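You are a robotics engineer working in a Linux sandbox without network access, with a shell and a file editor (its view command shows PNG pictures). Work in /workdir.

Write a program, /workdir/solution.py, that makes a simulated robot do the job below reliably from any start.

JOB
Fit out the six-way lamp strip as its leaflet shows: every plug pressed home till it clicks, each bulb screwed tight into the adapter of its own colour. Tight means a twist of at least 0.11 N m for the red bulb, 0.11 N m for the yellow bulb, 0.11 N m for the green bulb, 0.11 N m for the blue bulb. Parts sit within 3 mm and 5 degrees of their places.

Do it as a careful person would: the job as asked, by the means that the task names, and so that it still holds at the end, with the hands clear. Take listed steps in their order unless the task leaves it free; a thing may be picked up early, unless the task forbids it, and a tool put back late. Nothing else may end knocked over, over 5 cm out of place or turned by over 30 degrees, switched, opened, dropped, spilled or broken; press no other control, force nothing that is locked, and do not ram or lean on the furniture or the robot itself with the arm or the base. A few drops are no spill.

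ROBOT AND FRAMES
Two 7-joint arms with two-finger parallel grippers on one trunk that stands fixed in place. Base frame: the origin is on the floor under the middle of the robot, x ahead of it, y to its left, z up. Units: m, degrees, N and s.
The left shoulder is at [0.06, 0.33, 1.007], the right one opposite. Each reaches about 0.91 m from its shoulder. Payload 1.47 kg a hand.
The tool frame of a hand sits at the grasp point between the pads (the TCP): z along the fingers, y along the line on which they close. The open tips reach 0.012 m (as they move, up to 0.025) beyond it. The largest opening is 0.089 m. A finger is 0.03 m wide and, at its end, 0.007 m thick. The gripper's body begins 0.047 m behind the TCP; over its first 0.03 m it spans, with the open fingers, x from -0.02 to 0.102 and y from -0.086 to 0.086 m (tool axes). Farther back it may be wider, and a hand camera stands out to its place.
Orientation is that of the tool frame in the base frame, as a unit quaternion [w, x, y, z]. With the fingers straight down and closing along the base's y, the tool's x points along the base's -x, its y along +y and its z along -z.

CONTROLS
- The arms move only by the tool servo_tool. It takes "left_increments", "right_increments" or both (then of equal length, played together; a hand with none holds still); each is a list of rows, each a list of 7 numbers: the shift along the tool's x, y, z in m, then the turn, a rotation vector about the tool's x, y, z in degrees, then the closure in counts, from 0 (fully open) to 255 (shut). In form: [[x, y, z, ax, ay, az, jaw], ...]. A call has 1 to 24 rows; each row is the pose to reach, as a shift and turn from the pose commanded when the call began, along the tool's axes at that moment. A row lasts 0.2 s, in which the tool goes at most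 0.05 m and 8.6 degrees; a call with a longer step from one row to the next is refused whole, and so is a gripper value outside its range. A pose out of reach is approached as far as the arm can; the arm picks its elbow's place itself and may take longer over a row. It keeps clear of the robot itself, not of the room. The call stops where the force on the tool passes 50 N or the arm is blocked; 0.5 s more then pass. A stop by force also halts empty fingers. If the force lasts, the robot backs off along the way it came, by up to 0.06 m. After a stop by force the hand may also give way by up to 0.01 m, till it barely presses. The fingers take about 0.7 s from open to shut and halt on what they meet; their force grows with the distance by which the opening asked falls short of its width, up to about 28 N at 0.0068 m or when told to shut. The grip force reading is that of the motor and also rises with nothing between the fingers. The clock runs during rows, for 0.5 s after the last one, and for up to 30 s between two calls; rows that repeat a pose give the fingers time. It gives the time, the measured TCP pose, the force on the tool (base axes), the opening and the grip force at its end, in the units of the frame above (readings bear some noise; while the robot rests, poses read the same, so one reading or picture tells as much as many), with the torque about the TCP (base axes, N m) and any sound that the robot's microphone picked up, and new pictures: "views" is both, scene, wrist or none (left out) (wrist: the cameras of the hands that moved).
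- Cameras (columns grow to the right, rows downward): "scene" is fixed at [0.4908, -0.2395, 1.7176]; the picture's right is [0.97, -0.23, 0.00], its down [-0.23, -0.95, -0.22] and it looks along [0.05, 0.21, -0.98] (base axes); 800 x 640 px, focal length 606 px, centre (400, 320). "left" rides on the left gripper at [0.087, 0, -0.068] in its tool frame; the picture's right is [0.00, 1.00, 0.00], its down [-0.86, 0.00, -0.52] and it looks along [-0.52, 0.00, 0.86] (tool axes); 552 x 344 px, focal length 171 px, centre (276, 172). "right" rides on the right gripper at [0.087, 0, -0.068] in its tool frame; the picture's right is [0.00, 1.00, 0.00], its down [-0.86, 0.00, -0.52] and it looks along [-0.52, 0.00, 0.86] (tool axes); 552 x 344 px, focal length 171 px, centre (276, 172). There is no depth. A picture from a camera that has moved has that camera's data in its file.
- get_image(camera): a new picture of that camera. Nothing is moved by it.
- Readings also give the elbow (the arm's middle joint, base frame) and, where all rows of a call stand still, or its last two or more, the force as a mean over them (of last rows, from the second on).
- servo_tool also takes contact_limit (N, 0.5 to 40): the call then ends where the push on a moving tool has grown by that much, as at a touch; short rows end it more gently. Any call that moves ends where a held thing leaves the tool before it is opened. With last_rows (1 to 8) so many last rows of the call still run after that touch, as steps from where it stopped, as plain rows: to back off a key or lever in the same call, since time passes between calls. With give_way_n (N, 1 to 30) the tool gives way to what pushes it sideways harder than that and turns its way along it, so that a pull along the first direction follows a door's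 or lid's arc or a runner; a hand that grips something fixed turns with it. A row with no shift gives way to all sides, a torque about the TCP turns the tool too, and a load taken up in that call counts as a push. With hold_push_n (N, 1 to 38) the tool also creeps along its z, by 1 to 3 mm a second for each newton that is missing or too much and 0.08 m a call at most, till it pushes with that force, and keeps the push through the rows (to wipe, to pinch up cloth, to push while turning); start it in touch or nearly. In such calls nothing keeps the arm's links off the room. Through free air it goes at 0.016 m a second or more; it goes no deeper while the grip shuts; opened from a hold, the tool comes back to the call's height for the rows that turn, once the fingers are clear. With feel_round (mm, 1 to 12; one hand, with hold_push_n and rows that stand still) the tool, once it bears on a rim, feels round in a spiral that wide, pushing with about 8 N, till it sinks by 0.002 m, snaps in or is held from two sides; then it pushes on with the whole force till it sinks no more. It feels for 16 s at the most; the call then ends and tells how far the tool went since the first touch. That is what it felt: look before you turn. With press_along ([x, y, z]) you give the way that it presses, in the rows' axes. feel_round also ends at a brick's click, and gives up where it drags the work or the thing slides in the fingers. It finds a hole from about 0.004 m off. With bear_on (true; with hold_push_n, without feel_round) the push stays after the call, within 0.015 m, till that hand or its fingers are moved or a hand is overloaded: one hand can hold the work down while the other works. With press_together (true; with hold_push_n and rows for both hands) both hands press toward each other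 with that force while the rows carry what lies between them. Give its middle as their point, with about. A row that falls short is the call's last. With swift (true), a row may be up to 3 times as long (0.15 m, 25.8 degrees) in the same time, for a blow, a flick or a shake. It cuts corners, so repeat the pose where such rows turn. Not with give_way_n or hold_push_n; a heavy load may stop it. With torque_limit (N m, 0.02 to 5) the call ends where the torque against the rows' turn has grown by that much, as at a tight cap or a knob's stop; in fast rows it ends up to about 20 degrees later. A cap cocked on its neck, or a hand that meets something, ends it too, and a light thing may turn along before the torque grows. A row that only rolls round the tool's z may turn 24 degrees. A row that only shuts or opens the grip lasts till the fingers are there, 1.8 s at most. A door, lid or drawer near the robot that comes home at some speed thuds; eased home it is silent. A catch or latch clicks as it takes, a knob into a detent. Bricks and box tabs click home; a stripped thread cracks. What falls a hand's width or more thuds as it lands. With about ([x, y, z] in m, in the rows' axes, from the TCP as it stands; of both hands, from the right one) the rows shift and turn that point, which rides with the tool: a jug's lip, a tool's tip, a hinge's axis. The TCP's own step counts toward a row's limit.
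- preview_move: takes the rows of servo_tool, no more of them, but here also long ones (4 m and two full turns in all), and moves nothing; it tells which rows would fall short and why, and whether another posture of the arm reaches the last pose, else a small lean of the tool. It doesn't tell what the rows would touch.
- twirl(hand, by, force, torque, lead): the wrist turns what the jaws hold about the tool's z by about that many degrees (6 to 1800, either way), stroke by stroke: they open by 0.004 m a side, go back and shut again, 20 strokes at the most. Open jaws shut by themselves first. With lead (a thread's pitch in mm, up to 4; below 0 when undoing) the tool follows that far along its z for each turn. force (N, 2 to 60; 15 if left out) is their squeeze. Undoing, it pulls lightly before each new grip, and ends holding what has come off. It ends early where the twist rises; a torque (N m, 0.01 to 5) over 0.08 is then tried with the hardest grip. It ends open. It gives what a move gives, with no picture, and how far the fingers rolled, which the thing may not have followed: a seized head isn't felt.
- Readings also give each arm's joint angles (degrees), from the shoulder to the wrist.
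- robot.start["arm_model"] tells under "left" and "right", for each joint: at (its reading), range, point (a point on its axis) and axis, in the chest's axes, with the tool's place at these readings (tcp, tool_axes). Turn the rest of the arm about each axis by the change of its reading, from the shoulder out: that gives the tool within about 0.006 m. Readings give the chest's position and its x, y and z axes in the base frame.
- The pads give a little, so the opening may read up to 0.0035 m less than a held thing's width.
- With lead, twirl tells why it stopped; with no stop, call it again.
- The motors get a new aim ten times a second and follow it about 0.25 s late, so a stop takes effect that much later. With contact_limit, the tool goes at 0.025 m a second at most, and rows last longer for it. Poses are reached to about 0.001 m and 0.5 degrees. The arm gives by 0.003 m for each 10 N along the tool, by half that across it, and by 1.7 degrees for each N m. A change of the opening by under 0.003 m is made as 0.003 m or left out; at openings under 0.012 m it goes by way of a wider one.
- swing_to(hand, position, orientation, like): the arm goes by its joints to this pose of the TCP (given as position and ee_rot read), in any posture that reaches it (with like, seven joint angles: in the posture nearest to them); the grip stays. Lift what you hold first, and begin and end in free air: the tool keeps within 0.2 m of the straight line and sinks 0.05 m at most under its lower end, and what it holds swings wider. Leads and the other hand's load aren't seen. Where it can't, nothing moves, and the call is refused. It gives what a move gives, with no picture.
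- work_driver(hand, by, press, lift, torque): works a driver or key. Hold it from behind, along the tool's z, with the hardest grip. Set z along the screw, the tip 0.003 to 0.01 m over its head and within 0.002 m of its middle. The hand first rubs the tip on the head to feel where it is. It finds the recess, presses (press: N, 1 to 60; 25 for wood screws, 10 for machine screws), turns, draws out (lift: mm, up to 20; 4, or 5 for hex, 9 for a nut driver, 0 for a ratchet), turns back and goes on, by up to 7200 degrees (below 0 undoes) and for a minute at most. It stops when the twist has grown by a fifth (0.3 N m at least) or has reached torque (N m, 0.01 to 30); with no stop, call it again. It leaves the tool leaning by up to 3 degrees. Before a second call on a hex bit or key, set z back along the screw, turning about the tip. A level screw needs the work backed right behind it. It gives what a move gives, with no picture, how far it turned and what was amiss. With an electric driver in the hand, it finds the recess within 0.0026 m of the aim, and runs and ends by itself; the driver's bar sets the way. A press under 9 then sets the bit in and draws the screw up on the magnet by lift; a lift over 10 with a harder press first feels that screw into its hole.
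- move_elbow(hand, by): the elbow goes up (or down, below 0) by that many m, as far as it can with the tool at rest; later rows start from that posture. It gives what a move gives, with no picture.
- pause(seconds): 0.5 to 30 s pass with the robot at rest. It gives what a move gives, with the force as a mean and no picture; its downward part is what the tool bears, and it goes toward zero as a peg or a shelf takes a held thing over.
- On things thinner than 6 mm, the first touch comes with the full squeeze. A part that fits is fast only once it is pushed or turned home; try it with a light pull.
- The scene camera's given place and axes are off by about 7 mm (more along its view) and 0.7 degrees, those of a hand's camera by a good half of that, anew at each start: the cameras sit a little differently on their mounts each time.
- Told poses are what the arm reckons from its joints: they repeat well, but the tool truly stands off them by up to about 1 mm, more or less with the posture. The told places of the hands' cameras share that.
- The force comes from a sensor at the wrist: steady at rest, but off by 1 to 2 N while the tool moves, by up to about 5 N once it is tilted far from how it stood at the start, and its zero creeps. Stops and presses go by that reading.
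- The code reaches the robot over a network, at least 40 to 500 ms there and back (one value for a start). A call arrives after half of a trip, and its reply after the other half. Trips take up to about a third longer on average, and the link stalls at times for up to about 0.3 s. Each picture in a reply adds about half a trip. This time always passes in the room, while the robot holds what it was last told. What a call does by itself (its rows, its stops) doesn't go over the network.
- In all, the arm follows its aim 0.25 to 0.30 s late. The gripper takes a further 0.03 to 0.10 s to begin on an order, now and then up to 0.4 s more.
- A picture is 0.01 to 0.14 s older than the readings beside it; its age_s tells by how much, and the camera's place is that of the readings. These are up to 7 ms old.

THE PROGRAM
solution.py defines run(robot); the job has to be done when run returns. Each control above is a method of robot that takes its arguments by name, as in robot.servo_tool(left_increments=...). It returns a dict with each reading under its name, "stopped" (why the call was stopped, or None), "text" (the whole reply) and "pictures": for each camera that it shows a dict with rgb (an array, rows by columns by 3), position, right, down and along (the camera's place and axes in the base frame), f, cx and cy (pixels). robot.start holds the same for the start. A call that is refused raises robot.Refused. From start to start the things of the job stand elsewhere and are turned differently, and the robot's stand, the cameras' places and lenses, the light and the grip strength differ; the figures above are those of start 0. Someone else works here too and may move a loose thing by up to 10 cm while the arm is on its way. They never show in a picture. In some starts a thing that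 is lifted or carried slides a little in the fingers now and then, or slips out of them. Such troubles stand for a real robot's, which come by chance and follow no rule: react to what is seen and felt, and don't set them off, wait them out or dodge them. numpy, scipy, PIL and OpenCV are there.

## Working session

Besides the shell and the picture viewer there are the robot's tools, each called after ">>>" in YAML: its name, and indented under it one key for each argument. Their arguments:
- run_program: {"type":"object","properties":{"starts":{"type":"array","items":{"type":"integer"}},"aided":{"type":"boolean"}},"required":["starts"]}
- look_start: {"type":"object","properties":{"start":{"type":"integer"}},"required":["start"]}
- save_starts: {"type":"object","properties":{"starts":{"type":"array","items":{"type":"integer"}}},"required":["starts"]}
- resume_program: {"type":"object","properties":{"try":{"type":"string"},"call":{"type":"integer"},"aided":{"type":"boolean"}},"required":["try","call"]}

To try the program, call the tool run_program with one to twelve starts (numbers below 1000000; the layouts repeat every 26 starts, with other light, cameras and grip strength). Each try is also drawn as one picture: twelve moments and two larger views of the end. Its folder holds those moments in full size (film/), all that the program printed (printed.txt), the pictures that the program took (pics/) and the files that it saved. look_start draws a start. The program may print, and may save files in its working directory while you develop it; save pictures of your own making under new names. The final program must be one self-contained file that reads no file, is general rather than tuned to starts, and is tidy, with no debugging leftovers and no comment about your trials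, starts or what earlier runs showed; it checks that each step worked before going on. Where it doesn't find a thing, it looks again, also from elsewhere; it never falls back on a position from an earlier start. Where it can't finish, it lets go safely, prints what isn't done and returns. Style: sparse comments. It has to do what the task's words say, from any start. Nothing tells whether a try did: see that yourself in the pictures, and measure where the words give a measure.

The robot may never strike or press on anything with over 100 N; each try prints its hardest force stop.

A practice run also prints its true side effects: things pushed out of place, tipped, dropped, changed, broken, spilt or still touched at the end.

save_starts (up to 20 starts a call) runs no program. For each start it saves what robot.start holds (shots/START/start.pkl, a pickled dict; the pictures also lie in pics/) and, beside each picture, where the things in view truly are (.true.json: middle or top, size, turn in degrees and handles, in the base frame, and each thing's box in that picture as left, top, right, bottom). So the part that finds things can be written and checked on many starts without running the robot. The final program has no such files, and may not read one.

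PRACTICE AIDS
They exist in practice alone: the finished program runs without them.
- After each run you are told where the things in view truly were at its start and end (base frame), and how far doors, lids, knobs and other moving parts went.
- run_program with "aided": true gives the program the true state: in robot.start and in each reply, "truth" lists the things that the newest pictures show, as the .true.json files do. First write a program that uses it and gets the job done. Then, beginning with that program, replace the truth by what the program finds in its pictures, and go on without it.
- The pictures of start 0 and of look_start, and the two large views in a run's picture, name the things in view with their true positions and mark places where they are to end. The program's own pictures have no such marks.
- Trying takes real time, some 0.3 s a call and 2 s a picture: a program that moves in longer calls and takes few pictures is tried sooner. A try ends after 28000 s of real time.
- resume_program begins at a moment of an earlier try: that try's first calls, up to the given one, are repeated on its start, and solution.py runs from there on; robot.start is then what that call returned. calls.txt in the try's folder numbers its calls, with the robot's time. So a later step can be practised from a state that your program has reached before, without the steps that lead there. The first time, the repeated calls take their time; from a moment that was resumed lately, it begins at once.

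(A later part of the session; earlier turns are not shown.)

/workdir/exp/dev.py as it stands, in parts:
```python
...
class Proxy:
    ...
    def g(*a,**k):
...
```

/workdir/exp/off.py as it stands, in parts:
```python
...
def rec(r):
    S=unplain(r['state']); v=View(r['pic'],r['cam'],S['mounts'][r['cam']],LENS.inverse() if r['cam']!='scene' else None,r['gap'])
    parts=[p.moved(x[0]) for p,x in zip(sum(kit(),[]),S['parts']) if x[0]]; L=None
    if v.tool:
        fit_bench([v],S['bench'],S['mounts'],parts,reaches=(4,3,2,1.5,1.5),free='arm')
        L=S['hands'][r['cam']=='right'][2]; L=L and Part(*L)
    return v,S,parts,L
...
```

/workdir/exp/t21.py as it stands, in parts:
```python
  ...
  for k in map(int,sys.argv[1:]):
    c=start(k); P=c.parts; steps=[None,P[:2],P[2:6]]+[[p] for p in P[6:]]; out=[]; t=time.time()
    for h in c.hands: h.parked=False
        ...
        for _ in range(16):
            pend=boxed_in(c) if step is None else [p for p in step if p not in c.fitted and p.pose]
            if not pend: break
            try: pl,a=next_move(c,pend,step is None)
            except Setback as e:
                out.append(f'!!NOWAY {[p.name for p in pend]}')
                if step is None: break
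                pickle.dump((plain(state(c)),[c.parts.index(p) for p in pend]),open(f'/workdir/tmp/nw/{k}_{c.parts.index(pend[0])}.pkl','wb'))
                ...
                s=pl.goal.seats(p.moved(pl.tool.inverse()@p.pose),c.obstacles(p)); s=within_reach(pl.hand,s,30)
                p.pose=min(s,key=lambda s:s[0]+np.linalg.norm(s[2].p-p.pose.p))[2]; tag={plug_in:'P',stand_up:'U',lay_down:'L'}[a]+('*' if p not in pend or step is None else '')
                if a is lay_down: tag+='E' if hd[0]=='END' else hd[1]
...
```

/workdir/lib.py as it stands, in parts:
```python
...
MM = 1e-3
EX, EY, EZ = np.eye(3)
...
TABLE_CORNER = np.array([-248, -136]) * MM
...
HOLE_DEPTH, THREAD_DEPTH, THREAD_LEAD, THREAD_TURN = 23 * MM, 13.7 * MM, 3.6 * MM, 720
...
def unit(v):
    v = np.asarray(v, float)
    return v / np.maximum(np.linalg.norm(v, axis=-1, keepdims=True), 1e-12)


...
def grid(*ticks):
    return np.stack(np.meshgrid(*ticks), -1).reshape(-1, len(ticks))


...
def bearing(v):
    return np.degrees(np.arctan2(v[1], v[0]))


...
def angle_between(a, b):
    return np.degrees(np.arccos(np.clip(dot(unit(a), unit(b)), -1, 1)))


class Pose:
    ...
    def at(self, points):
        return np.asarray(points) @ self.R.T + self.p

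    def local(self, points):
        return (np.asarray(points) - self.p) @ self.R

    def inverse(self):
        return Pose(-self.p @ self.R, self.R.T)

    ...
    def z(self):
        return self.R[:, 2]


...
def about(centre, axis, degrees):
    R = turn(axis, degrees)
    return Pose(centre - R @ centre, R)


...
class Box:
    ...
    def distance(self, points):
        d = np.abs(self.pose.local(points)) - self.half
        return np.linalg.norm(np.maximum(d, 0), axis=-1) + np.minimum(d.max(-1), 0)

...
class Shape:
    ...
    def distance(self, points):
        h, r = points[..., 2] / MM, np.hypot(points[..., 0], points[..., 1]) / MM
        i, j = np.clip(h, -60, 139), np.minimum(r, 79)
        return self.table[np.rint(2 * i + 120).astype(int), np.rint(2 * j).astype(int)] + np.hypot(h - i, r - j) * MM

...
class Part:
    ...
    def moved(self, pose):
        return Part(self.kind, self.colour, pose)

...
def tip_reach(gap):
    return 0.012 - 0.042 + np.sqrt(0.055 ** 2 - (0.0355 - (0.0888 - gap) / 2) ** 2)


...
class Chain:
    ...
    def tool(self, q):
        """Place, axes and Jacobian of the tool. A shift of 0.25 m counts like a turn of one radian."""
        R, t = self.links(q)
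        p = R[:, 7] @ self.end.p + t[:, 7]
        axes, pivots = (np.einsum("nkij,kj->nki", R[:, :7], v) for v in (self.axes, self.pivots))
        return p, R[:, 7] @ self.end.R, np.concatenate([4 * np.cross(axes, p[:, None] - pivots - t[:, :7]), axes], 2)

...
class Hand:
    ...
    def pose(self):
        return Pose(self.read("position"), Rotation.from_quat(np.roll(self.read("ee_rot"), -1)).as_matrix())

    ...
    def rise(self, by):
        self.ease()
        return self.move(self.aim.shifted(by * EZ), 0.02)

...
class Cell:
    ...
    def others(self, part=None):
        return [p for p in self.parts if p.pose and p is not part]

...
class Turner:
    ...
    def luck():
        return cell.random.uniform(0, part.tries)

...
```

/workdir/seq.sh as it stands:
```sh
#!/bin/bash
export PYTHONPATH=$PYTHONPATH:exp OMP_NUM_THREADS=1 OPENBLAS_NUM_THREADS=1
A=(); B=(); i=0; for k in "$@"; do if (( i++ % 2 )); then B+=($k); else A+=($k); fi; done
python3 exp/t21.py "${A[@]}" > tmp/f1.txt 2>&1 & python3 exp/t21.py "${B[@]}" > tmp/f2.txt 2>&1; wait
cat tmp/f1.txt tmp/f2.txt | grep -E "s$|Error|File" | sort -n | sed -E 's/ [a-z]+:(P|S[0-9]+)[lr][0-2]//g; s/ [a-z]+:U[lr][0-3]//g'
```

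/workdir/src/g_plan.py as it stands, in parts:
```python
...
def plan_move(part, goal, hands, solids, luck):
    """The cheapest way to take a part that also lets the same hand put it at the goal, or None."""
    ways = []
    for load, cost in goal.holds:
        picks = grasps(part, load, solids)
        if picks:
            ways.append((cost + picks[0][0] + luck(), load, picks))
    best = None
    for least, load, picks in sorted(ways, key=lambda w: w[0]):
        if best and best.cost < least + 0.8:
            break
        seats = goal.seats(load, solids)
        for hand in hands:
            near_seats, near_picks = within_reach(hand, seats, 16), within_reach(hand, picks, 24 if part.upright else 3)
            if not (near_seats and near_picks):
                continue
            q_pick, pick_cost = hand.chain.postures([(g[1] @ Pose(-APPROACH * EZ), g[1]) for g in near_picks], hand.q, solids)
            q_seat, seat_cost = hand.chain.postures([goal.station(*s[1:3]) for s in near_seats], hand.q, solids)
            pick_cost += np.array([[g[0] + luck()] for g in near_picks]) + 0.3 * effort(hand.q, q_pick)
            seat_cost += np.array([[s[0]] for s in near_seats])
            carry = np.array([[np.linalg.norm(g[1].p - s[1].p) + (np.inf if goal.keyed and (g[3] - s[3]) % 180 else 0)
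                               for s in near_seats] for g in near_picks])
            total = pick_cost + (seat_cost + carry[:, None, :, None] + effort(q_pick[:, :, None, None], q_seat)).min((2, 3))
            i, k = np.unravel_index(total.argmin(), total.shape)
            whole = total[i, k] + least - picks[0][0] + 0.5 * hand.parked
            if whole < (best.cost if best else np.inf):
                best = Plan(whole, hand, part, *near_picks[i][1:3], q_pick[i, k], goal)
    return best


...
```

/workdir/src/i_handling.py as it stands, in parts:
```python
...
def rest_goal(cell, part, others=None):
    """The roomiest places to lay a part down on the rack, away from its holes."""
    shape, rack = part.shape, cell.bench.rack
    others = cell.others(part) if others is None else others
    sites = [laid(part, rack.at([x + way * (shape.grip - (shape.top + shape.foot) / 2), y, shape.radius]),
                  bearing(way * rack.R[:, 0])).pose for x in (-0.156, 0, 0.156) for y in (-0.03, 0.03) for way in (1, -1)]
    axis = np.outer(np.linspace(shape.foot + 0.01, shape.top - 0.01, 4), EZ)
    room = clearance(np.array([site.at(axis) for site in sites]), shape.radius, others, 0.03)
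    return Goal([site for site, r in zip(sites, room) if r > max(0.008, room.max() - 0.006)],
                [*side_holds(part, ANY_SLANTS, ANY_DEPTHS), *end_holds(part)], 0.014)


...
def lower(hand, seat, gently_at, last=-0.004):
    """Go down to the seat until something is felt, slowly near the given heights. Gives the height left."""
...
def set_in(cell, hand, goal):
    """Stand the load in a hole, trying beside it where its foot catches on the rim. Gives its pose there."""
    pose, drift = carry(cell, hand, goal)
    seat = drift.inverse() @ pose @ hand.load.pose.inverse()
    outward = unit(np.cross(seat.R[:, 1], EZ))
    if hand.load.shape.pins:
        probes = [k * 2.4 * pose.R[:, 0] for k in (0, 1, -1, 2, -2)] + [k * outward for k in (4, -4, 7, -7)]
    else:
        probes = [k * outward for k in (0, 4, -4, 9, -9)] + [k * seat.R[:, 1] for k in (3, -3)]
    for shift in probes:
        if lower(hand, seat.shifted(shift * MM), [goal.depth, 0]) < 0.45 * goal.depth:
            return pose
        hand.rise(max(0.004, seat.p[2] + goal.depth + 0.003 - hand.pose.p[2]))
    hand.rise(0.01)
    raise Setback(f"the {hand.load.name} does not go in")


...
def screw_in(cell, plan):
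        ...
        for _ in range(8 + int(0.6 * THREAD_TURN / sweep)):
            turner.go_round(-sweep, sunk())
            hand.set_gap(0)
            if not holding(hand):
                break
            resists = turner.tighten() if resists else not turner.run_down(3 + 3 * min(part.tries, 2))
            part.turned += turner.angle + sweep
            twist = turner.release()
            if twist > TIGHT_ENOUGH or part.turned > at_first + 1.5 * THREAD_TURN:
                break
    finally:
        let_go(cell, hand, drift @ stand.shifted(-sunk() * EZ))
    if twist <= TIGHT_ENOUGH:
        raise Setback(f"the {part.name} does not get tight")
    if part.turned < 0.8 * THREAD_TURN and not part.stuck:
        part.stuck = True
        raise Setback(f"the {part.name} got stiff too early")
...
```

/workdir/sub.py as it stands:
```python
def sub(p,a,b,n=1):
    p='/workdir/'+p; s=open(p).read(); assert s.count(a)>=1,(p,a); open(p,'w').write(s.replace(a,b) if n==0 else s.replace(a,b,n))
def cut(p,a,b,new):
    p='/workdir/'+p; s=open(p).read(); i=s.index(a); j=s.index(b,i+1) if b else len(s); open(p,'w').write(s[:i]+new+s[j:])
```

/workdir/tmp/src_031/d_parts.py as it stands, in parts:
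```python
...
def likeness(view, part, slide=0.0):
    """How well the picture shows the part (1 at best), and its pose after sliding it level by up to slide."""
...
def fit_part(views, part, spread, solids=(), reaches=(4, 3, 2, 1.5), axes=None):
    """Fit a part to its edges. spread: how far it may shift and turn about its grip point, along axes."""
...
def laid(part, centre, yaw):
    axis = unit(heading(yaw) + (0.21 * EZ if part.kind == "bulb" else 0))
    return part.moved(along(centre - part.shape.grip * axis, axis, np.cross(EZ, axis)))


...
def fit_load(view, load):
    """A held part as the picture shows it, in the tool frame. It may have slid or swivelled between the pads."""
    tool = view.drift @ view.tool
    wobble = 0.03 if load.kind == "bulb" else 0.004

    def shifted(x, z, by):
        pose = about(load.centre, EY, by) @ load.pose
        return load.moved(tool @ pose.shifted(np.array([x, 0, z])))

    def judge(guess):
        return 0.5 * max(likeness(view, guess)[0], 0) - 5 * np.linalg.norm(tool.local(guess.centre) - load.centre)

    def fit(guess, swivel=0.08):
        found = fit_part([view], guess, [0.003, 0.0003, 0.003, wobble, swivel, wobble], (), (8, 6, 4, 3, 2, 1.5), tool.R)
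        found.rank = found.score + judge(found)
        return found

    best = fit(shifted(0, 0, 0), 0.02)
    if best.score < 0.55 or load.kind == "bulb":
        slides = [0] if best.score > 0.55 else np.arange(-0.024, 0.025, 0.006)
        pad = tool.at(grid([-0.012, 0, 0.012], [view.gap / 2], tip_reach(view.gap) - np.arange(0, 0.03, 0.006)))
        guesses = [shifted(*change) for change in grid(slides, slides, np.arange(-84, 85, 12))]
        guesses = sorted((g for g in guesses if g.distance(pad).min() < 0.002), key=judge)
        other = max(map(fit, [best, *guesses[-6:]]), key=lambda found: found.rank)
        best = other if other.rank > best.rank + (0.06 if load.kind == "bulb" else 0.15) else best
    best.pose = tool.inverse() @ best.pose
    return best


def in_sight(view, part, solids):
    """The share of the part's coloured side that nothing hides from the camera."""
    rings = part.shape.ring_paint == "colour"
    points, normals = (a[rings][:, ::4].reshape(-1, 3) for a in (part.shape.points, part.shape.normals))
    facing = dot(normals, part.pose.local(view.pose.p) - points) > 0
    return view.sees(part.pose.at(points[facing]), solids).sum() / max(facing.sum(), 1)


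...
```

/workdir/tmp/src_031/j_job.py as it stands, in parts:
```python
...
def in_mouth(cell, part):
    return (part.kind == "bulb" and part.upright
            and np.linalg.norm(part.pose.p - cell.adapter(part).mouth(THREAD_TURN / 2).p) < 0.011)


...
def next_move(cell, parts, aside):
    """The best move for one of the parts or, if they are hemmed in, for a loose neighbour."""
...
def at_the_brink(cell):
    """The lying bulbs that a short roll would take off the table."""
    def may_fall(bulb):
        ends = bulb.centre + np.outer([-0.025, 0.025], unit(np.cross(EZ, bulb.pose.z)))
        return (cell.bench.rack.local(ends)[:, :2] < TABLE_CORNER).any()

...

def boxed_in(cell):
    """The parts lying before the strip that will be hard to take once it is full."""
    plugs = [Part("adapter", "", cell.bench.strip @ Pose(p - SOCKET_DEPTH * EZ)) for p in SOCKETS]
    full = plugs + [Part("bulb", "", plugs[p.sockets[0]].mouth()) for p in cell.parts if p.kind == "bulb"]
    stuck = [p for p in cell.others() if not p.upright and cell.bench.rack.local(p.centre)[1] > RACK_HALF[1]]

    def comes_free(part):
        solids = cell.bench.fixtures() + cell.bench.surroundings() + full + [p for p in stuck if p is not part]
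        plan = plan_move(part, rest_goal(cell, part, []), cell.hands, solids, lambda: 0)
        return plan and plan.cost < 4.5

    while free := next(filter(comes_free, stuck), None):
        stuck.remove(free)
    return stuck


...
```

```bash
cd /workdir && export PYTHONPATH=$PYTHONPATH:exp OMP_NUM_THREADS=1; python3 - <<'EOF'
from sub import *
sub('src/d_parts.py','''    wobble = 0.03 if load.kind == "bulb" else 0.004
''','''    # A bulb's outline is nearly the same ball at any swivel, so its patch of colour has to decide.
    wobble, by_edges, by_colour, lead = (0.03, 0.5, 2, 0.08) if load.kind == "bulb" else (0.004, 1, 0.5, 0.15)
''')
sub('src/d_parts.py','return 0.5 * max(likeness(view, guess)[0], 0)','return by_colour * max(likeness(view, guess)[0], 0)')
sub('src/d_parts.py','found.rank = found.score + judge(found)','found.rank = by_edges * found.score + judge(found)')
sub('src/d_parts.py','best.rank + (0.06 if load.kind == "bulb" else 0.15) else best','best.rank + lead else best')
sub('src/i_handling.py','''        if lower(hand, seat.shifted(shift * MM), [goal.depth, 0]) < 0.45 * goal.depth:
            return pose
        hand.rise(max(0.004, seat.p[2] + goal.depth + 0.003 - hand.pose.p[2]))
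''','''        left = lower(hand, seat.shifted(shift * MM), [goal.depth, 0])
        felt = hand.readings["stopped"] or hand.load.shape.pins
        if felt and left < 0.45 * goal.depth:
            return pose
        hand.rise(max(0.004, seat.p[2] + goal.depth + 0.003 - hand.pose.p[2]))
        if not felt:
            break
''')
sub('src/i_handling.py','''    sites = [laid(part, rack.at([x + way * (shape.grip - (shape.top + shape.foot) / 2), y, shape.radius]),
                  bearing(way * rack.R[:, 0])).pose for x in (-0.156, 0, 0.156) for y in (-0.03, 0.03) for way in (1, -1)]
''','''    sites = [laid(part, rack.at([x + way * (shape.grip - (shape.top + shape.foot) / 2), y, shape.radius]),
                  bearing(way * rack.R[:, 0])).pose
             for x, y, way in product((-0.156, 0, 0.156), (-0.03 if shape.pins else -0.012, 0.03), (1, -1))]
''')
sub('src/j_job.py','''    return (part.kind == "bulb" and part.upright
            and np''','''    """Whether this is a bulb that stands in its adapter and has not yet proved to spin without catching."""
    return (part.kind == "bulb" and part.upright and part.turned < 1.5 * THREAD_TURN
            and np''')
sub('src/i_handling.py','part.turned > at_first + 1.5 * THREAD_TURN','part.turned > 1.5 * THREAD_TURN')
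cut('src/j_job.py','''    def may_fall(bulb):''','''def boxed_in(cell):''','''    def margin(bulb):
        roll = np.outer([-1, 1], unit(np.cross(EZ, bulb.pose.z)))
        bearings = np.vstack([bulb.centre + 0.03 * roll, bulb.pose.at(0.005 * EZ) + 0.018 * roll])
        return (cell.bench.rack.local(bearings)[:, :2] - TABLE_CORNER).min()

    return sorted((p for p in cell.others() if p.kind == "bulb" and not p.upright and margin(p) < 0.005), key=margin)[:1]


''')
sub('exp/t21.py','steps=[None,P[:2]','steps=[0,None,P[:2]')
sub('exp/t21.py','pend=boxed_in(c) if step is None else','pend=at_the_brink(c) if step==0 else boxed_in(c) if step is None else')
sub('exp/t21.py','next_move(c,pend,step is None)','next_move(c,pend,not step)')
sub('exp/t21.py','if step is None: break','if not step: break')
sub('exp/t21.py',"or step is None else ''","or not step else ''")
EOF
python3 build.py exp/dev.py; cat > exp/t37.py <<'EOF'
from off import *
data=pickle.load(open('/workdir/tmp/bulbs.pkl','rb')); res={}
rng=np.random.default_rng(0)
for f,r in data[int(sys.argv[1])::2]:
    v,S,parts,load=rec(r)
    def sl(p): z=p.pose.z; return np.degrees(np.arctan2(z[0],-z[2]))
    ref=sl(fit_load(v,load))
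    if abs(ref-sl(load))>4: print('changed',f[-2:],r['n'],round(sl(load)),round(ref))
    if ref>20: continue
    for by in (rng.choice([-12,12]),rng.choice([-35,35])):
        e=sl(fit_load(v,load.moved(about(load.centre,EY,by)@load.pose)))-ref
        res.setdefault(abs(by),[]).append(abs(e))
        if abs(e)>6: print('miss',f[-2:],r['n'],load.colour,round(ref),by,round(e))
print({k:np.percentile(v,[50,90]) for k,v in res.items()})
EOF
python3 exp/t37.py 0 & python3 exp/t37.py 1; wait
```

```text
miss 48 336 red 11 12 57
miss 48 336 red 11 35 15
miss 70 469 green -66 -12 12
miss 70 469 green -66 35 -35
miss 52 291 red -82 35 -35
miss 52 501 blue -75 12 -73
changed 54 358 -103 -161
miss 54 358 red -161 -35 9
miss 56 431 yellow -58 -12 12
miss 58 455 green -66 -12 -6
miss 58 455 green -66 -35 -7
miss 64 292 red -78 -12 -32
miss 64 292 red -78 35 -23
miss 64 406 green -70 -12 11
miss 72 311 red -82 -12 -7
miss 72 311 red -82 -35 -7
miss 72 433 green -83 12 -12
miss 72 433 green -83 -35 35
{np.int64(12): array([ 1.1, 11.3]), np.int64(35): array([1.2, 8.1])}
miss 27 493 green -52 -12 -15
miss 27 493 green -52 -35 -15
miss 31 303 red -66 35 -8
miss 31 437 green -75 35 -22
miss 48 339 red 10 12 49
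miss 48 339 red 10 35 50
miss 48 395 yellow -66 35 7
miss 48 468 green -66 35 -71
miss 48 565 blue -82 12 -12
miss 35 380 red -74 -12 -22
miss 35 380 red -74 35 -11
miss 35 497 green -1 -12 36
miss 40 419 red -67 -35 -8
miss 70 389 yellow -66 -12 -7
changed 56 346 -66 -78
miss 62 378 yellow -83 -35 -8
changed 64 403 -58 -80
{np.int64(12): array([1.1, 5.7]), np.int64(35): array([1.1, 8.4])}
```

```bash
cd /workdir && export PYTHONPATH=$PYTHONPATH:exp OMP_NUM_THREADS=1; sed -n '/^def fit_load/,/^def in_sight/p' src/d_parts.py >/dev/null; python3 - <<'EOF'
from sub import *
cut('src/d_parts.py','''    # A bulb's outline is nearly''','''def in_sight(view''','''    # A bulb's outline is nearly the same ball at any swivel, so its patch of colour counts for more.
    wobble, by_colour, lead = (0.03, 1, 0.1) if load.kind == "bulb" else (0.004, 0.5, 0.15)

    def shifted(x, z, by):
        pose = about(load.centre, EY, by) @ load.pose
        return load.moved(tool @ pose.shifted(np.array([x, 0, z])))

    def judge(guess):
        return by_colour * max(likeness(view, guess)[0], 0) - 5 * np.linalg.norm(tool.local(guess.centre) - load.centre)

    def fit(guess, swivel=0.08):
        found = fit_part([view], guess, [0.003, 0.0003, 0.003, wobble, swivel, wobble], (), (8, 6, 4, 3, 2, 1.5), tool.R)
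        found.rank = found.score + judge(found)
        return found

    best = fit(shifted(0, 0, 0), 0.02)
    if best.score < 0.55 or load.kind == "bulb":
        slides = [0] if best.score > 0.55 else np.arange(-0.024, 0.025, 0.006)
        pad = tool.at(grid([-0.012, 0, 0.012], [view.gap / 2], tip_reach(view.gap) - np.arange(0, 0.03, 0.006)))
        guesses = [shifted(*change) for change in grid(slides, slides, np.arange(-84, 85, 12))]
        guesses = sorted((g for g in guesses if g.distance(pad).min() < 0.002), key=judge)[-6:]
        if load.kind == "bulb":
            middle = fit(guesses[-1]).centre if guesses else best.centre
            guesses = [shifted(*(tool.local(middle) - load.centre)[[0, 2]], by) for by in range(-80, 81, 8)]
        other = max(map(fit, [best, *guesses]), key=lambda found: found.rank)
        best = other if other.rank > best.rank + lead else best
    best.pose = tool.inverse() @ best.pose
    return best


''')
EOF
python3 build.py exp/dev.py; time (python3 exp/t37.py 0 & python3 exp/t37.py 1; wait)
```

```text
miss 70 315 red -2 -12 29
miss 54 358 red -103 12 -12
miss 54 358 red -103 -35 35
{np.int64(12): array([1. , 1.8]), np.int64(35): array([0.7, 1.9])}
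miss 27 493 green -52 -12 11
miss 27 493 green -52 -35 -11
miss 48 339 red 10 12 52
miss 48 468 green -66 35 -35
miss 35 497 green -1 -35 35
changed 56 346 -66 -77
miss 60 422 yellow -1 -35 36
miss 62 322 red -66 35 -10
miss 64 348 yellow 0 -12 13
changed 64 403 -58 -68
miss 64 403 green -68 35 -9
{np.int64(12): array([0.9, 2.7]), np.int64(35): array([0.6, 5.9])}
real	3m18.547s
user	6m33.385s
sys	0m0.254s
```

```bash
cd /workdir && export PYTHONPATH=$PYTHONPATH:exp OMP_NUM_THREADS=1; python3 - <<'EOF'
from sub import *
sub('src/g_plan.py','''        if picks:
            ways.append((cost + picks[0][0] + luck(), load, picks))
''','''        stem_hidden = part.kind == "bulb" and angle_between(hands[0].lens.p - load.centre, load.pose.z) < 40
        if picks:
            ways.append((cost + picks[0][0] + 0.8 * stem_hidden + luck(), load, picks))
''')
EOF
python3 build.py exp/dev.py; timeout 570 ./seq.sh 1 6 7 11 4 8 13 23 21 5 | cut -c1-200
```

```text
1 gb:U*l3 nl:LEl2 nl:Ld6r3 ba:LEr2 ga:LEr2 rb:LEr4 yb:LEr3 bb:Ur5 43s
4 gb:U*l3 bb:L*d0l4 nl:LEr2 ga:LEr2 ya:Ld3l3 yb:LEl1 70s
5 gb:U*r2 ya:Ld11r1 rb:Ul5 57s
6 rb:U*l4 gb:U*l3 nl:LEl1 ra:LEl2 ga:Ld3r3 yb:LEl2 bb:Ul5 61s
7 gb:L*Er1 yb:L*El2 nl:L*d0r4 nl:LEr1 ya:Ld7l2 ga:LEr2 85s
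8 rb:U*l3 ga:LEr2 ya:LEr2 60s
11 bb:U*r2 gb:L*Er2 ga:LEr2 rb:LEr2 45s
13 gb:U*r2 nl:Ld6r3 ga:Ur4 ra:LEl2 ba:LEl2 yb:LEl2 61s
21 yb:U*r2 ga:Ur4 ra:LEr2 bb:Ld6r1 50s
23 rb:U*l6 ya:L*d-3r4 nl:LEr3 ba:Ld10r1 ga:LEr3 gb:LEl1 51s
```

>>> run_program:
  starts: [56,60,63,65,67,68,69,71,73,75,76,77]
  aided: true

```text
start 56: the program ran to its end; ended at 1552 s after 753 calls; force stops 0; side effects: none; picture: runs/035_start56/film.png
truly, at the start (base frame, m): dome night light middle [0.522, -0.168, 0.754], turned -106.0 degrees; dome night light middle [0.36, 0.225, 0.753], turned -151.0 degrees; red bulb adapter middle [0.356, 0.132, 0.777], turned -45.0 degrees; yellow bulb adapter middle [0.319, 0.065, 0.75], turned -103.0 degrees; green bulb adapter middle [0.715, -0.04, 0.75], turned -139.0 degrees; blue bulb adapter middle [0.657, -0.17, 0.75], turned 48.0 degrees; red bulb middle [0.519, 0.187, 0.752], turned 39.0 degrees; yellow bulb middle [0.558, 0.115, 0.749], turned 147.0 degrees; green bulb middle [0.405, -0.019, 0.749], turned 176.0 degrees; blue bulb middle [0.655, 0.013, 0.749], turned -130.0 degrees; stand post middle [0.75, -0.184, 0.8], turned -45.0 degrees; stopper rod middle [0.791, -0.143, 0.806], turned -45.0 degrees; spacer sleeve middle [0.764, -0.29, 0.745], turned -45.0 degrees; bean hopper middle [0.841, -0.092, 0.778], turned -45.0 degrees
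truly, at the end (base frame, m): dome night light middle [0.565, 0.234, 0.781], turned 180.0 degrees; dome night light middle [0.701, 0.098, 0.781], turned -180.0 degrees; red bulb adapter middle [0.52, 0.279, 0.785], turned 0.0 degrees; yellow bulb adapter middle [0.61, 0.189, 0.785], turned 180.0 degrees; green bulb adapter middle [0.656, 0.144, 0.785], turned 180.0 degrees; blue bulb adapter middle [0.746, 0.053, 0.785], turned 180.0 degrees; red bulb middle [0.52, 0.28, 0.841], turned -82.0 degrees; yellow bulb middle [0.61, 0.189, 0.841], turned -168.0 degrees; green bulb middle [0.656, 0.144, 0.841], turned -108.0 degrees; blue bulb middle [0.746, 0.054, 0.841], turned 102.0 degrees
the green bulb does not go in
the blue bulb is not where it was
the blue bulb does not go in
The lamp strip is fitted out.

start 60: the program ran to its end; ended at 1240 s after 561 calls; force stops 0; side effects: none; picture: runs/035_start60/film.png
truly, at the start (base frame, m): dome night light middle [0.231, 0.109, 0.754], turned 101.0 degrees; dome night light middle [0.411, 0.208, 0.754], turned -57.0 degrees; red bulb adapter middle [0.293, 0.042, 0.75], turned 122.0 degrees; yellow bulb adapter middle [0.669, -0.063, 0.751], turned -133.0 degrees; green bulb adapter middle [0.656, -0.154, 0.75], turned 20.0 degrees; blue bulb adapter middle [0.513, -0.175, 0.75], turned 110.0 degrees; red bulb middle [0.449, -0.135, 0.749], turned -126.0 degrees; yellow bulb middle [0.438, 0.093, 0.772], turned -45.0 degrees; green bulb middle [0.542, 0.077, 0.749], turned -141.0 degrees; blue bulb middle [0.389, -0.05, 0.749], turned -53.0 degrees; stand post middle [0.714, -0.219, 0.8], turned -45.0 degrees; lamp strip leaflet middle [0.759, 0.225, 0.863], turned -44.0 degrees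; stopper rod middle [0.755, -0.178, 0.806], turned -45.0 degrees
truly, at the end (base frame, m): dome night light middle [0.666, 0.063, 0.781], turned -180.0 degrees; dome night light middle [0.53, 0.199, 0.781], turned 0.0 degrees; red bulb adapter middle [0.484, 0.244, 0.785], turned 180.0 degrees; yellow bulb adapter middle [0.575, 0.154, 0.785], turned 180.0 degrees; green bulb adapter middle [0.62, 0.108, 0.785], turned 180.0 degrees; blue bulb adapter middle [0.711, 0.018, 0.785], turned 180.0 degrees; red bulb middle [0.484, 0.244, 0.841], turned -92.0 degrees; yellow bulb middle [0.576, 0.154, 0.841], turned -36.0 degrees; green bulb middle [0.62, 0.109, 0.841], turned -105.0 degrees; blue bulb middle [0.711, 0.018, 0.841], turned -109.0 degrees
The lamp strip is fitted out.

start 63: the program ran to its end; ended at 1288 s after 711 calls; force stops 0; side effects: none; picture: runs/035_start63/film.png
truly, at the start (base frame, m): dome night light middle [0.341, -0.027, 0.754], turned 149.0 degrees; dome night light middle [0.398, 0.18, 0.753], turned -97.0 degrees; red bulb adapter middle [0.356, 0.062, 0.777], turned -45.0 degrees; yellow bulb adapter middle [0.602, 0.032, 0.754], turned -113.0 degrees; green bulb adapter middle [0.425, -0.11, 0.75], turned 174.0 degrees; blue bulb adapter middle [0.749, -0.097, 0.756], turned -161.0 degrees; red bulb middle [0.663, -0.054, 0.749], turned -119.0 degrees; yellow bulb middle [0.493, 0.131, 0.749], turned 96.0 degrees; green bulb middle [0.538, -0.214, 0.749], turned -117.0 degrees; blue bulb middle [0.594, -0.27, 0.749], turned -143.0 degrees; stand post middle [0.75, -0.255, 0.8], turned -45.0 degrees; stopper rod middle [0.791, -0.214, 0.806], turned -45.0 degrees
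truly, at the end (base frame, m): dome night light middle [0.565, 0.163, 0.781], turned 180.0 degrees; dome night light middle [0.701, 0.027, 0.781], turned 180.0 degrees; red bulb adapter middle [0.52, 0.209, 0.785], turned 0.0 degrees; yellow bulb adapter middle [0.611, 0.118, 0.785], turned 180.0 degrees; green bulb adapter middle [0.656, 0.073, 0.785], turned 180.0 degrees; blue bulb adapter middle [0.747, -0.017, 0.785], turned 180.0 degrees; red bulb middle [0.52, 0.209, 0.841], turned -114.0 degrees; yellow bulb middle [0.611, 0.118, 0.841], turned 177.0 degrees; green bulb middle [0.656, 0.073, 0.841], turned 170.0 degrees; blue bulb middle [0.747, -0.017, 0.841], turned -77.0 degrees
the blue bulb does not go in
the green bulb is not where it was
The lamp strip is fitted out.

start 65: the program ran to its end; ended at 1395 s after 685 calls; force stops 0; side effects: none; picture: runs/035_start65/film.png
truly, at the start (base frame, m): dome night light middle [0.324, -0.008, 0.754], turned -148.0 degrees; dome night light middle [0.344, 0.208, 0.753], turned -31.0 degrees; red bulb adapter middle [0.282, 0.155, 0.751], turned 143.0 degrees; yellow bulb adapter middle [0.284, 0.044, 0.75], turned 3.0 degrees; green bulb adapter middle [0.642, -0.178, 0.75], turned -141.0 degrees; blue bulb adapter middle [0.464, -0.129, 0.75], turned -61.0 degrees; red bulb middle [0.618, 0.027, 0.752], turned -163.0 degrees; yellow bulb middle [0.51, 0.092, 0.749], turned 142.0 degrees; green bulb middle [0.538, -0.246, 0.747], turned -90.0 degrees; blue bulb middle [0.684, -0.101, 0.749], turned -72.0 degrees; stand post middle [0.714, -0.219, 0.8], turned -45.0 degrees; lamp strip leaflet middle [0.731, 0.258, 0.863], turned -45.0 degrees; stopper rod middle [0.755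, -0.178, 0.806], turned -45.0 degrees; spacer sleeve middle [0.728, -0.325, 0.745], turned -45.0 degrees; bean hopper middle [0.806, -0.127, 0.778], turned -45.0 degrees
truly, at the end (base frame, m): dome night light middle [0.53, 0.199, 0.781], turned -180.0 degrees; dome night light middle [0.665, 0.063, 0.781], turned 180.0 degrees; red bulb adapter middle [0.485, 0.244, 0.785], turned 0.0 degrees; yellow bulb adapter middle [0.576, 0.153, 0.785], turned 0.0 degrees; green bulb adapter middle [0.621, 0.108, 0.785], turned 0.0 degrees; blue bulb adapter middle [0.711, 0.017, 0.785], turned 180.0 degrees; red bulb middle [0.486, 0.243, 0.841], turned -117.0 degrees; yellow bulb middle [0.577, 0.153, 0.841], turned -174.0 degrees; green bulb middle [0.622, 0.108, 0.841], turned -40.0 degrees; blue bulb middle [0.712, 0.017, 0.841], turned -98.0 degrees
the yellow bulb is not where it was
The lamp strip is fitted out.

start 67: the program ran to its end; ended at 1191 s after 601 calls; force stops 0; side effects: none; picture: runs/035_start67/film.png
truly, at the start (base frame, m): dome night light middle [0.6, -0.225, 0.753], turned 176.0 degrees; dome night light middle [0.577, 0.187, 0.754], turned -170.0 degrees; red bulb adapter middle [0.415, 0.209, 0.75], turned 171.0 degrees; yellow bulb adapter middle [0.59, 0.067, 0.75], turned 159.0 degrees; green bulb adapter middle [0.585, -0.097, 0.75], turned 161.0 degrees; blue bulb adapter middle [0.423, -0.26, 0.75], turned -16.0 degrees; red bulb middle [0.379, -0.063, 0.749], turned 61.0 degrees; yellow bulb middle [0.394, 0.042, 0.749], turned 26.0 degrees; green bulb middle [0.388, 0.129, 0.749], turned 107.0 degrees; blue bulb middle [0.519, -0.274, 0.749], turned 131.0 degrees; stand post middle [0.5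, -0.36, 0.8], turned -90.0 degrees; stopper rod middle [0.558, -0.36, 0.806], turned -90.0 degrees; bean hopper middle [0.63, -0.36, 0.778], turned -90.0 degrees; spacer sleeve middle [0.435, -0.445, 0.745], turned -90.0 degrees
truly, at the end (base frame, m): dome night light middle [0.665, 0.066, 0.781], turned 135.0 degrees; dome night light middle [0.666, -0.126, 0.781], turned 135.0 degrees; red bulb adapter middle [0.665, 0.13, 0.785], turned 135.0 degrees; yellow bulb adapter middle [0.665, 0.002, 0.785], turned 135.0 degrees; green bulb adapter middle [0.665, -0.062, 0.785], turned 135.0 degrees; blue bulb adapter middle [0.666, -0.19, 0.785], turned 135.0 degrees; red bulb middle [0.665, 0.13, 0.841], turned 177.0 degrees; yellow bulb middle [0.665, 0.002, 0.841], turned 116.0 degrees; green bulb middle [0.665, -0.062, 0.841], turned -144.0 degrees; blue bulb middle [0.665, -0.191, 0.841], turned -104.0 degrees
The lamp strip is fitted out.

start 68: the program ran to its end; ended at 1263 s after 595 calls; force stops 0; side effects: none; picture: runs/035_start68/film.png
truly, at the start (base frame, m): dome night light middle [0.221, -0.192, 0.754], turned 106.0 degrees; dome night light middle [0.447, -0.245, 0.753], turned 16.0 degrees; red bulb adapter middle [0.226, -0.295, 0.75], turned 82.0 degrees; yellow bulb adapter middle [0.425, -0.391, 0.75], turned -179.0 degrees; green bulb adapter middle [0.239, -0.62, 0.75], turned 55.0 degrees; blue bulb adapter middle [0.346, -0.686, 0.75], turned -168.0 degrees; red bulb middle [0.231, -0.428, 0.749], turned 79.0 degrees; yellow bulb middle [0.441, -0.509, 0.749], turned -63.0 degrees; green bulb middle [0.426, -0.581, 0.749], turned 180.0 degrees; blue bulb middle [0.375, -0.516, 0.772], turned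 -90.0 degrees; spacer sleeve middle [0.285, -0.845, 0.745], turned -90.0 degrees; stand post middle [0.35, -0.76, 0.8], turned -90.0 degrees; clamp knob middle [0.28, -0.935, 0.741], turned -90.0 degrees; stopper rod middle [0.408, -0.76, 0.806], turned -90.0 degrees; swing arm middle [0.359, -0.938, 0.741], turned -96.0 degrees
truly, at the end (base frame, m): dome night light middle [0.515, -0.526, 0.781], turned -45.0 degrees; dome night light middle [0.515, -0.335, 0.781], turned 135.0 degrees; red bulb adapter middle [0.516, -0.27, 0.785], turned 135.0 degrees; yellow bulb adapter middle [0.516, -0.399, 0.785], turned 135.0 degrees; green bulb adapter middle [0.515, -0.463, 0.785], turned -45.0 degrees; blue bulb adapter middle [0.515, -0.59, 0.785], turned 135.0 degrees; red bulb middle [0.516, -0.27, 0.841], turned -24.0 degrees; yellow bulb middle [0.515, -0.398, 0.841], turned -92.0 degrees; green bulb middle [0.515, -0.463, 0.841], turned 173.0 degrees; blue bulb middle [0.516, -0.59, 0.841], turned -81.0 degrees; stand post middle [0.35, -0.76, 0.8], turned -90.0 degrees
The lamp strip is fitted out.

start 69: the program ran to its end; ended at 317 s after 106 calls; force stops 0; side effects: none; picture: runs/035_start69/film.png
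truly, at the start (base frame, m): dome night light middle [0.575, 0.04, 0.753], turned -80.0 degrees; dome night light middle [0.408, -0.08, 0.753], turned 174.0 degrees; red bulb adapter middle [0.279, 0.053, 0.75], turned 131.0 degrees; yellow bulb adapter middle [0.703, -0.093, 0.75], turned -152.0 degrees; green bulb adapter middle [0.647, -0.282, 0.75], turned -60.0 degrees; blue bulb adapter middle [0.688, -0.169, 0.75], turned 43.0 degrees; red bulb middle [0.506, -0.182, 0.749], turned 102.0 degrees; yellow bulb middle [0.504, 0.13, 0.752], turned 70.0 degrees; green bulb middle [0.347, -0.008, 0.749], turned 171.0 degrees; blue bulb middle [0.595, -0.064, 0.772], turned -45.0 degrees; stand post middle [0.75, -0.255, 0.8], turned -45.0 degrees
truly, at the end (base frame, m): dome night light middle [0.575, 0.04, 0.753], turned -80.0 degrees; dome night light middle [0.408, -0.08, 0.753], turned 174.0 degrees; red bulb adapter middle [0.279, 0.053, 0.75], turned 131.0 degrees; yellow bulb adapter middle [0.703, -0.093, 0.75], turned -152.0 degrees; green bulb adapter middle [0.647, -0.282, 0.75], turned -60.0 degrees; blue bulb adapter middle [0.688, -0.169, 0.75], turned 43.0 degrees; red bulb middle [0.506, -0.182, 0.749], turned 102.0 degrees; yellow bulb middle [0.504, 0.13, 0.752], turned 70.0 degrees; green bulb middle [0.347, -0.008, 0.749], turned 171.0 degrees; blue bulb middle [0.595, -0.07, 0.772], turned -42.0 degrees
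the night light is not where it was
the night light is not where it was
the night light is not where it was
the night light is not where it was
the night light is not where it was
the night light is not where it was
the night light is not where it was
the night light is not where it was
the night light is not where it was
the night light is not where it was
Not done: night light, night light, red adapter, yellow adapter, green adapter, blue adapter, red bulb, yellow bulb, green bulb, blue bulb

start 71: the program ran to its end; ended at 1166 s after 556 calls; force stops 3, the hardest at 57 N; side effects: none; picture: runs/035_start71/film.png
truly, at the start (base frame, m): dome night light middle [0.417, 0.211, 0.753], turned -160.0 degrees; dome night light middle [0.331, 0.199, 0.754], turned 127.0 degrees; red bulb adapter middle [0.298, 0.025, 0.75], turned -71.0 degrees; yellow bulb adapter middle [0.584, 0.067, 0.756], turned -163.0 degrees; green bulb adapter middle [0.625, 0.002, 0.75], turned 133.0 degrees; blue bulb adapter middle [0.6, -0.212, 0.75], turned 41.0 degrees; red bulb middle [0.685, -0.134, 0.749], turned -122.0 degrees; yellow bulb middle [0.43, -0.114, 0.749], turned -103.0 degrees; green bulb middle [0.381, 0.036, 0.772], turned -45.0 degrees; blue bulb middle [0.438, 0.092, 0.772], turned -19.0 degrees; lamp strip leaflet middle [0.711, 0.273, 0.863], turned -44.0 degrees
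truly, at the end (base frame, m): dome night light middle [0.53, 0.199, 0.781], turned 180.0 degrees; dome night light middle [0.665, 0.063, 0.781], turned 0.0 degrees; red bulb adapter middle [0.485, 0.244, 0.785], turned 180.0 degrees; yellow bulb adapter middle [0.589, 0.065, 0.757], turned 147.0 degrees; green bulb adapter middle [0.621, 0.109, 0.785], turned 180.0 degrees; blue bulb adapter middle [0.711, 0.018, 0.785], turned 0.0 degrees; red bulb middle [0.67, -0.127, 0.749], turned 168.0 degrees; yellow bulb middle [0.504, -0.085, 0.772], turned -75.0 degrees; green bulb middle [0.381, 0.036, 0.772], turned -45.0 degrees; blue bulb middle [0.438, 0.092, 0.772], turned -19.0 degrees
the yellow adapter slipped from the fingers
the yellow adapter slipped from the fingers
the yellow adapter slipped from the fingers
no way to bring the yellow adapter to its place
no way to bring the yellow adapter to its place
the yellow adapter slipped from the fingers
the arm was held up
the arm was held up
the yellow adapter slipped from the fingers
the yellow adapter slipped from the fingers
the yellow adapter slipped from the fingers
no way to bring the yellow adapter to its place
Not done: yellow adapter, red bulb, yellow bulb, green bulb, blue bulb

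start 73: the program ran to its end; ended at 1269 s after 586 calls; force stops 0; side effects: none; picture: runs/035_start73/film.png
truly, at the start (base frame, m): dome night light middle [0.528, 0.108, 0.753], turned 101.0 degrees; dome night light middle [0.366, 0.159, 0.753], turned 102.0 degrees; red bulb adapter middle [0.667, -0.066, 0.75], turned -128.0 degrees; yellow bulb adapter middle [0.424, 0.178, 0.751], turned -138.0 degrees; green bulb adapter middle [0.649, -0.224, 0.75], turned -161.0 degrees; blue bulb adapter middle [0.599, -0.182, 0.777], turned -45.0 degrees; red bulb middle [0.538, -0.121, 0.772], turned -45.0 degrees; yellow bulb middle [0.38, -0.058, 0.749], turned -45.0 degrees; green bulb middle [0.305, 0.036, 0.749], turned 150.0 degrees; blue bulb middle [0.739, -0.154, 0.749], turned 158.0 degrees; stand post middle [0.75, -0.255, 0.8], turned -45.0 degrees; stopper rod middle [0.791, -0.214, 0.806], turned -45.0 degrees; spacer sleeve middle [0.764, -0.361, 0.745], turned -45.0 degrees; bean hopper middle [0.841, -0.163, 0.778], turned -45.0 degrees; clamp knob middle [0.824, -0.428, 0.741], turned -45.0 degrees; swing arm middle [0.882, -0.374, 0.741], turned -51.0 degrees
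truly, at the end (base frame, m): dome night light middle [0.565, 0.163, 0.781], turned 0.0 degrees; dome night light middle [0.701, 0.028, 0.781], turned -180.0 degrees; red bulb adapter middle [0.52, 0.209, 0.785], turned 180.0 degrees; yellow bulb adapter middle [0.61, 0.118, 0.785], turned 180.0 degrees; green bulb adapter middle [0.656, 0.073, 0.785], turned 180.0 degrees; blue bulb adapter middle [0.745, -0.018, 0.785], turned 0.0 degrees; red bulb middle [0.52, 0.209, 0.841], turned -7.0 degrees; yellow bulb middle [0.61, 0.119, 0.841], turned -81.0 degrees; green bulb middle [0.655, 0.073, 0.841], turned -132.0 degrees; blue bulb middle [0.745, -0.018, 0.841], turned -117.0 degrees
no clear way for the arm
the yellow adapter is not where it was
the yellow adapter is not where it was
the yellow adapter is not where it was
the yellow adapter is not where it was
The lamp strip is fitted out.

start 75: the program ran to its end; ended at 1264 s after 655 calls; force stops 0; side effects: none; picture: runs/035_start75/film.png
truly, at the start (base frame, m): dome night light middle [0.238, -0.315, 0.753], turned 176.0 degrees; dome night light middle [0.424, -0.072, 0.753], turned 169.0 degrees; red bulb adapter middle [0.285, -0.04, 0.75], turned 5.0 degrees; yellow bulb adapter middle [0.444, -0.27, 0.75], turned 55.0 degrees; green bulb adapter middle [0.432, -0.38, 0.751], turned 175.0 degrees; blue bulb adapter middle [0.228, -0.438, 0.75], turned 18.0 degrees; red bulb middle [0.207, -0.23, 0.747], turned 139.0 degrees; yellow bulb middle [0.457, -0.187, 0.752], turned 54.0 degrees; green bulb middle [0.236, -0.156, 0.749], turned 131.0 degrees; blue bulb middle [0.311, -0.536, 0.749], turned 136.0 degrees; stand post middle [0.35, -0.61, 0.8], turned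 -90.0 degrees; stopper rod middle [0.408, -0.61, 0.806], turned -90.0 degrees; bean hopper middle [0.48, -0.61, 0.778], turned -90.0 degrees; spacer sleeve middle [0.285, -0.695, 0.745], turned -90.0 degrees; lamp strip leaflet middle [0.676, -0.354, 0.863], turned -90.0 degrees; clamp knob middle [0.28, -0.785, 0.741], turned -90.0 degrees
truly, at the end (base frame, m): dome night light middle [0.515, -0.376, 0.781], turned -45.0 degrees; dome night light middle [0.515, -0.184, 0.781], turned -45.0 degrees; red bulb adapter middle [0.515, -0.12, 0.785], turned 135.0 degrees; yellow bulb adapter middle [0.515, -0.248, 0.785], turned 135.0 degrees; green bulb adapter middle [0.515, -0.313, 0.785], turned -45.0 degrees; blue bulb adapter middle [0.515, -0.44, 0.785], turned 135.0 degrees; red bulb middle [0.514, -0.119, 0.841], turned 72.0 degrees; yellow bulb middle [0.514, -0.248, 0.841], turned -172.0 degrees; green bulb middle [0.515, -0.312, 0.841], turned 133.0 degrees; blue bulb middle [0.515, -0.44, 0.841], turned 155.0 degrees; spacer sleeve middle [0.285, -0.695, 0.745], turned -90.0 degrees; stand post middle [0.35, -0.61, 0.8], turned -90.0 degrees; clamp knob middle [0.28, -0.785, 0.741], turned -90.0 degrees
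the green bulb is not where it was
The lamp strip is fitted out.

start 76: the program ran to its end; ended at 1339 s after 646 calls; force stops 0; side effects: none; picture: runs/035_start76/film.png
truly, at the start (base frame, m): dome night light middle [0.612, 0.013, 0.754], turned -110.0 degrees; dome night light middle [0.335, -0.011, 0.753], turned 68.0 degrees; red bulb adapter middle [0.263, 0.07, 0.75], turned -78.0 degrees; yellow bulb adapter middle [0.451, -0.12, 0.75], turned -58.0 degrees; green bulb adapter middle [0.651, -0.049, 0.75], turned -148.0 degrees; blue bulb adapter middle [0.648, -0.246, 0.75], turned -136.0 degrees; red bulb middle [0.679, -0.128, 0.749], turned -142.0 degrees; yellow bulb middle [0.455, 0.182, 0.752], turned 74.0 degrees; green bulb middle [0.381, 0.036, 0.772], turned -45.0 degrees; blue bulb middle [0.54, 0.07, 0.749], turned -103.0 degrees; stand post middle [0.714, -0.219, 0.8], turned -45.0 degrees; stopper rod middle [0.755, -0.178, 0.806], turned -45.0 degrees; spacer sleeve middle [0.728, -0.325, 0.745], turned -45.0 degrees; bean hopper middle [0.806, -0.127, 0.778], turned -45.0 degrees; lamp strip leaflet middle [0.735, 0.22, 0.863], turned -42.0 degrees
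truly, at the end (base frame, m): dome night light middle [0.53, 0.199, 0.781], turned -180.0 degrees; dome night light middle [0.666, 0.063, 0.781], turned 180.0 degrees; red bulb adapter middle [0.485, 0.244, 0.785], turned 180.0 degrees; yellow bulb adapter middle [0.576, 0.153, 0.785], turned 0.0 degrees; green bulb adapter middle [0.621, 0.108, 0.785], turned 180.0 degrees; blue bulb adapter middle [0.711, 0.018, 0.785], turned 0.0 degrees; red bulb middle [0.485, 0.244, 0.841], turned -128.0 degrees; yellow bulb middle [0.576, 0.154, 0.841], turned -126.0 degrees; green bulb middle [0.621, 0.108, 0.841], turned -35.0 degrees; blue bulb middle [0.711, 0.017, 0.841], turned 173.0 degrees
The lamp strip is fitted out.

start 77: the program ran to its end; ended at 1467 s after 748 calls; force stops 0; side effects: none; picture: runs/035_start77/film.png
truly, at the start (base frame, m): dome night light middle [0.477, 0.011, 0.773], turned -45.0 degrees; dome night light middle [0.319, 0.047, 0.754], turned -144.0 degrees; red bulb adapter middle [0.64, 0.047, 0.75], turned -124.0 degrees; yellow bulb adapter middle [0.585, -0.174, 0.75], turned -53.0 degrees; green bulb adapter middle [0.613, 0.018, 0.777], turned -156.0 degrees; blue bulb adapter middle [0.71, -0.034, 0.75], turned -69.0 degrees; red bulb middle [0.574, 0.126, 0.749], turned -87.0 degrees; yellow bulb middle [0.46, 0.208, 0.749], turned -137.0 degrees; green bulb middle [0.456, -0.062, 0.749], turned -84.0 degrees; blue bulb middle [0.684, -0.16, 0.749], turned -116.0 degrees; stand post middle [0.75, -0.184, 0.8], turned -45.0 degrees; stopper rod middle [0.791, -0.143, 0.806], turned -45.0 degrees; lamp strip leaflet middle [0.74, 0.261, 0.863], turned -45.0 degrees; spacer sleeve middle [0.764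, -0.29, 0.745], turned -45.0 degrees
truly, at the end (base frame, m): dome night light middle [0.566, 0.234, 0.781], turned 0.0 degrees; dome night light middle [0.701, 0.098, 0.781], turned -180.0 degrees; red bulb adapter middle [0.52, 0.279, 0.785], turned 180.0 degrees; yellow bulb adapter middle [0.611, 0.189, 0.785], turned -180.0 degrees; green bulb adapter middle [0.656, 0.143, 0.785], turned 180.0 degrees; blue bulb adapter middle [0.747, 0.053, 0.785], turned -180.0 degrees; red bulb middle [0.52, 0.279, 0.841], turned -91.0 degrees; yellow bulb middle [0.611, 0.188, 0.841], turned 179.0 degrees; green bulb middle [0.656, 0.143, 0.841], turned -56.0 degrees; blue bulb middle [0.747, 0.053, 0.841], turned -154.0 degrees
the green bulb does not go in
The lamp strip is fitted out.
```

```bash
cd /workdir && export PYTHONPATH=$PYTHONPATH:exp OMP_NUM_THREADS=1; grep -v "^     " runs/035_start69/log.txt | cut -c1-150 | sed -n '4,42p'; python3 exp/pv.py 035_start69:6,20,22,28
```

```text
11 18   found red adapter [275.2  48.7 744.3] tilt 89 ERR [-3.8 -4.3 -5.7] tilt 90 yaw 131.0 pins 41/-0
11 18   found yellow adapter [700.2 -97.5 742.1] tilt 90 ERR [-2.8 -4.5 -7.9] tilt 90 yaw -152.0 pins 28/-0
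11 18   found green adapter [ 644.7 -288.5  742.3] tilt 89 ERR [-2.3 -6.5 -7.7] tilt 90 yaw -60.0 pins -150/-0
11 18   found blue adapter [ 686.2 -173.3  743.2] tilt 90 ERR [-1.8 -4.3 -6.8] tilt 90 yaw 43.0 pins -47/-0
11 18   found red bulb [ 502.4 -187.5  742.3] tilt 78 ERR [-3.6 -5.5 -6.7] tilt 78 yaw 102.0 pins -32/0
11 18   found yellow bulb [500.9 125.1 743. ] tilt 79 ERR [-3.1 -4.9 -9. ] tilt 89 yaw 70.0 pins -19/0
11 18   found green bulb [343.8 -12.3 742.3] tilt 78 ERR [-3.2 -4.3 -6.7] tilt 78 yaw 171.0 pins 35/0
11 18   found blue bulb [591.6 -69.2 765.8] tilt 2 ERR [-3.4 -5.2 -6.2] tilt 0 yaw -45.0 pins 0/-2
11 18   17.3s
11 18 NOTE boxed [] 8s
11 18 == checkpoint
11 18 plan lay_down 0 night light right cost 0.66 slant 102 roll 0 open 59 7.4s
13 53  look 5 drift [0. 0. 0.]
15 57  look 11 drift [-0. -0.  0.]
15 57   found night light MISSING
15 57   0.5s
15 57 SETBACK the night light is not where it was
15 57 == checkpoint
18 64   found night light [405.2 -83.7 745.1] tilt 90 ERR [-2.8 -3.7 -7.9] tilt 90 yaw 174.0 pins 84/0
18 64   found night light [573.   35.1 745.2] tilt 90 ERR [-2.  -4.9 -7.8] tilt 90 yaw -80.0 pins 99/-0
18 64   found red adapter [274.5  50.2 741.6] tilt 90 ERR [-4.5 -2.8 -8.4] tilt 90 yaw 131.0 pins 40/-0
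18 64   found yellow adapter [700.1 -97.6 742.9] tilt 90 ERR [-2.9 -4.6 -7.1] tilt 90 yaw -152.0 pins 28/-0
18 64   found green adapter [ 645.1 -287.9  742.1] tilt 90 ERR [-1.9 -5.9 -7.9] tilt 90 yaw -60.0 pins -150/-0
18 64   found blue adapter [ 686.7 -173.2  742.4] tilt 89 ERR [-1.3 -4.2 -7.6] tilt 90 yaw 43.0 pins -47/-0
18 64   found red bulb [ 502.4 -187.4  741.1] tilt 78 ERR [-3.6 -5.4 -7.9] tilt 78 yaw 102.0 pins -33/0
18 64   found yellow bulb [501.  125.8 741.2] tilt 78 ERR [ -3.   -4.2 -10.8] tilt 89 yaw 70.0 pins -19/0
18 64   found green bulb [343.2 -11.2 739.5] tilt 78 ERR [-3.8 -3.2 -9.5] tilt 78 yaw 171.0 pins 37/0
18 64   found blue bulb [592.7 -67.9 759.8] tilt 0 ERR [ -2.3  -3.9 -12.2] tilt 0 yaw -45.0 pins 0/0
18 64   3.7s
18 64 == checkpoint
18 64 plan lay_down 0 night light right cost 1.25 slant 102 roll 0 open 59 7.2s
21 80  look 7 drift [-0. -0.  0.]
23 86  look 5 drift [0. 0. 0.]
23 86   found night light MISSING
23 86   0.5s
23 86 SETBACK the night light is not where it was
23 86 == checkpoint
26 92   found night light [573.   35.1 745.2] tilt 90 ERR [-2.  -4.9 -7.8] tilt 90 yaw -80.0 pins 99/-0
26 92   found night light [405.1 -83.7 745.2] tilt 90 ERR [-2.9 -3.7 -7.8] tilt 90 yaw 174.0 pins 84/0
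```

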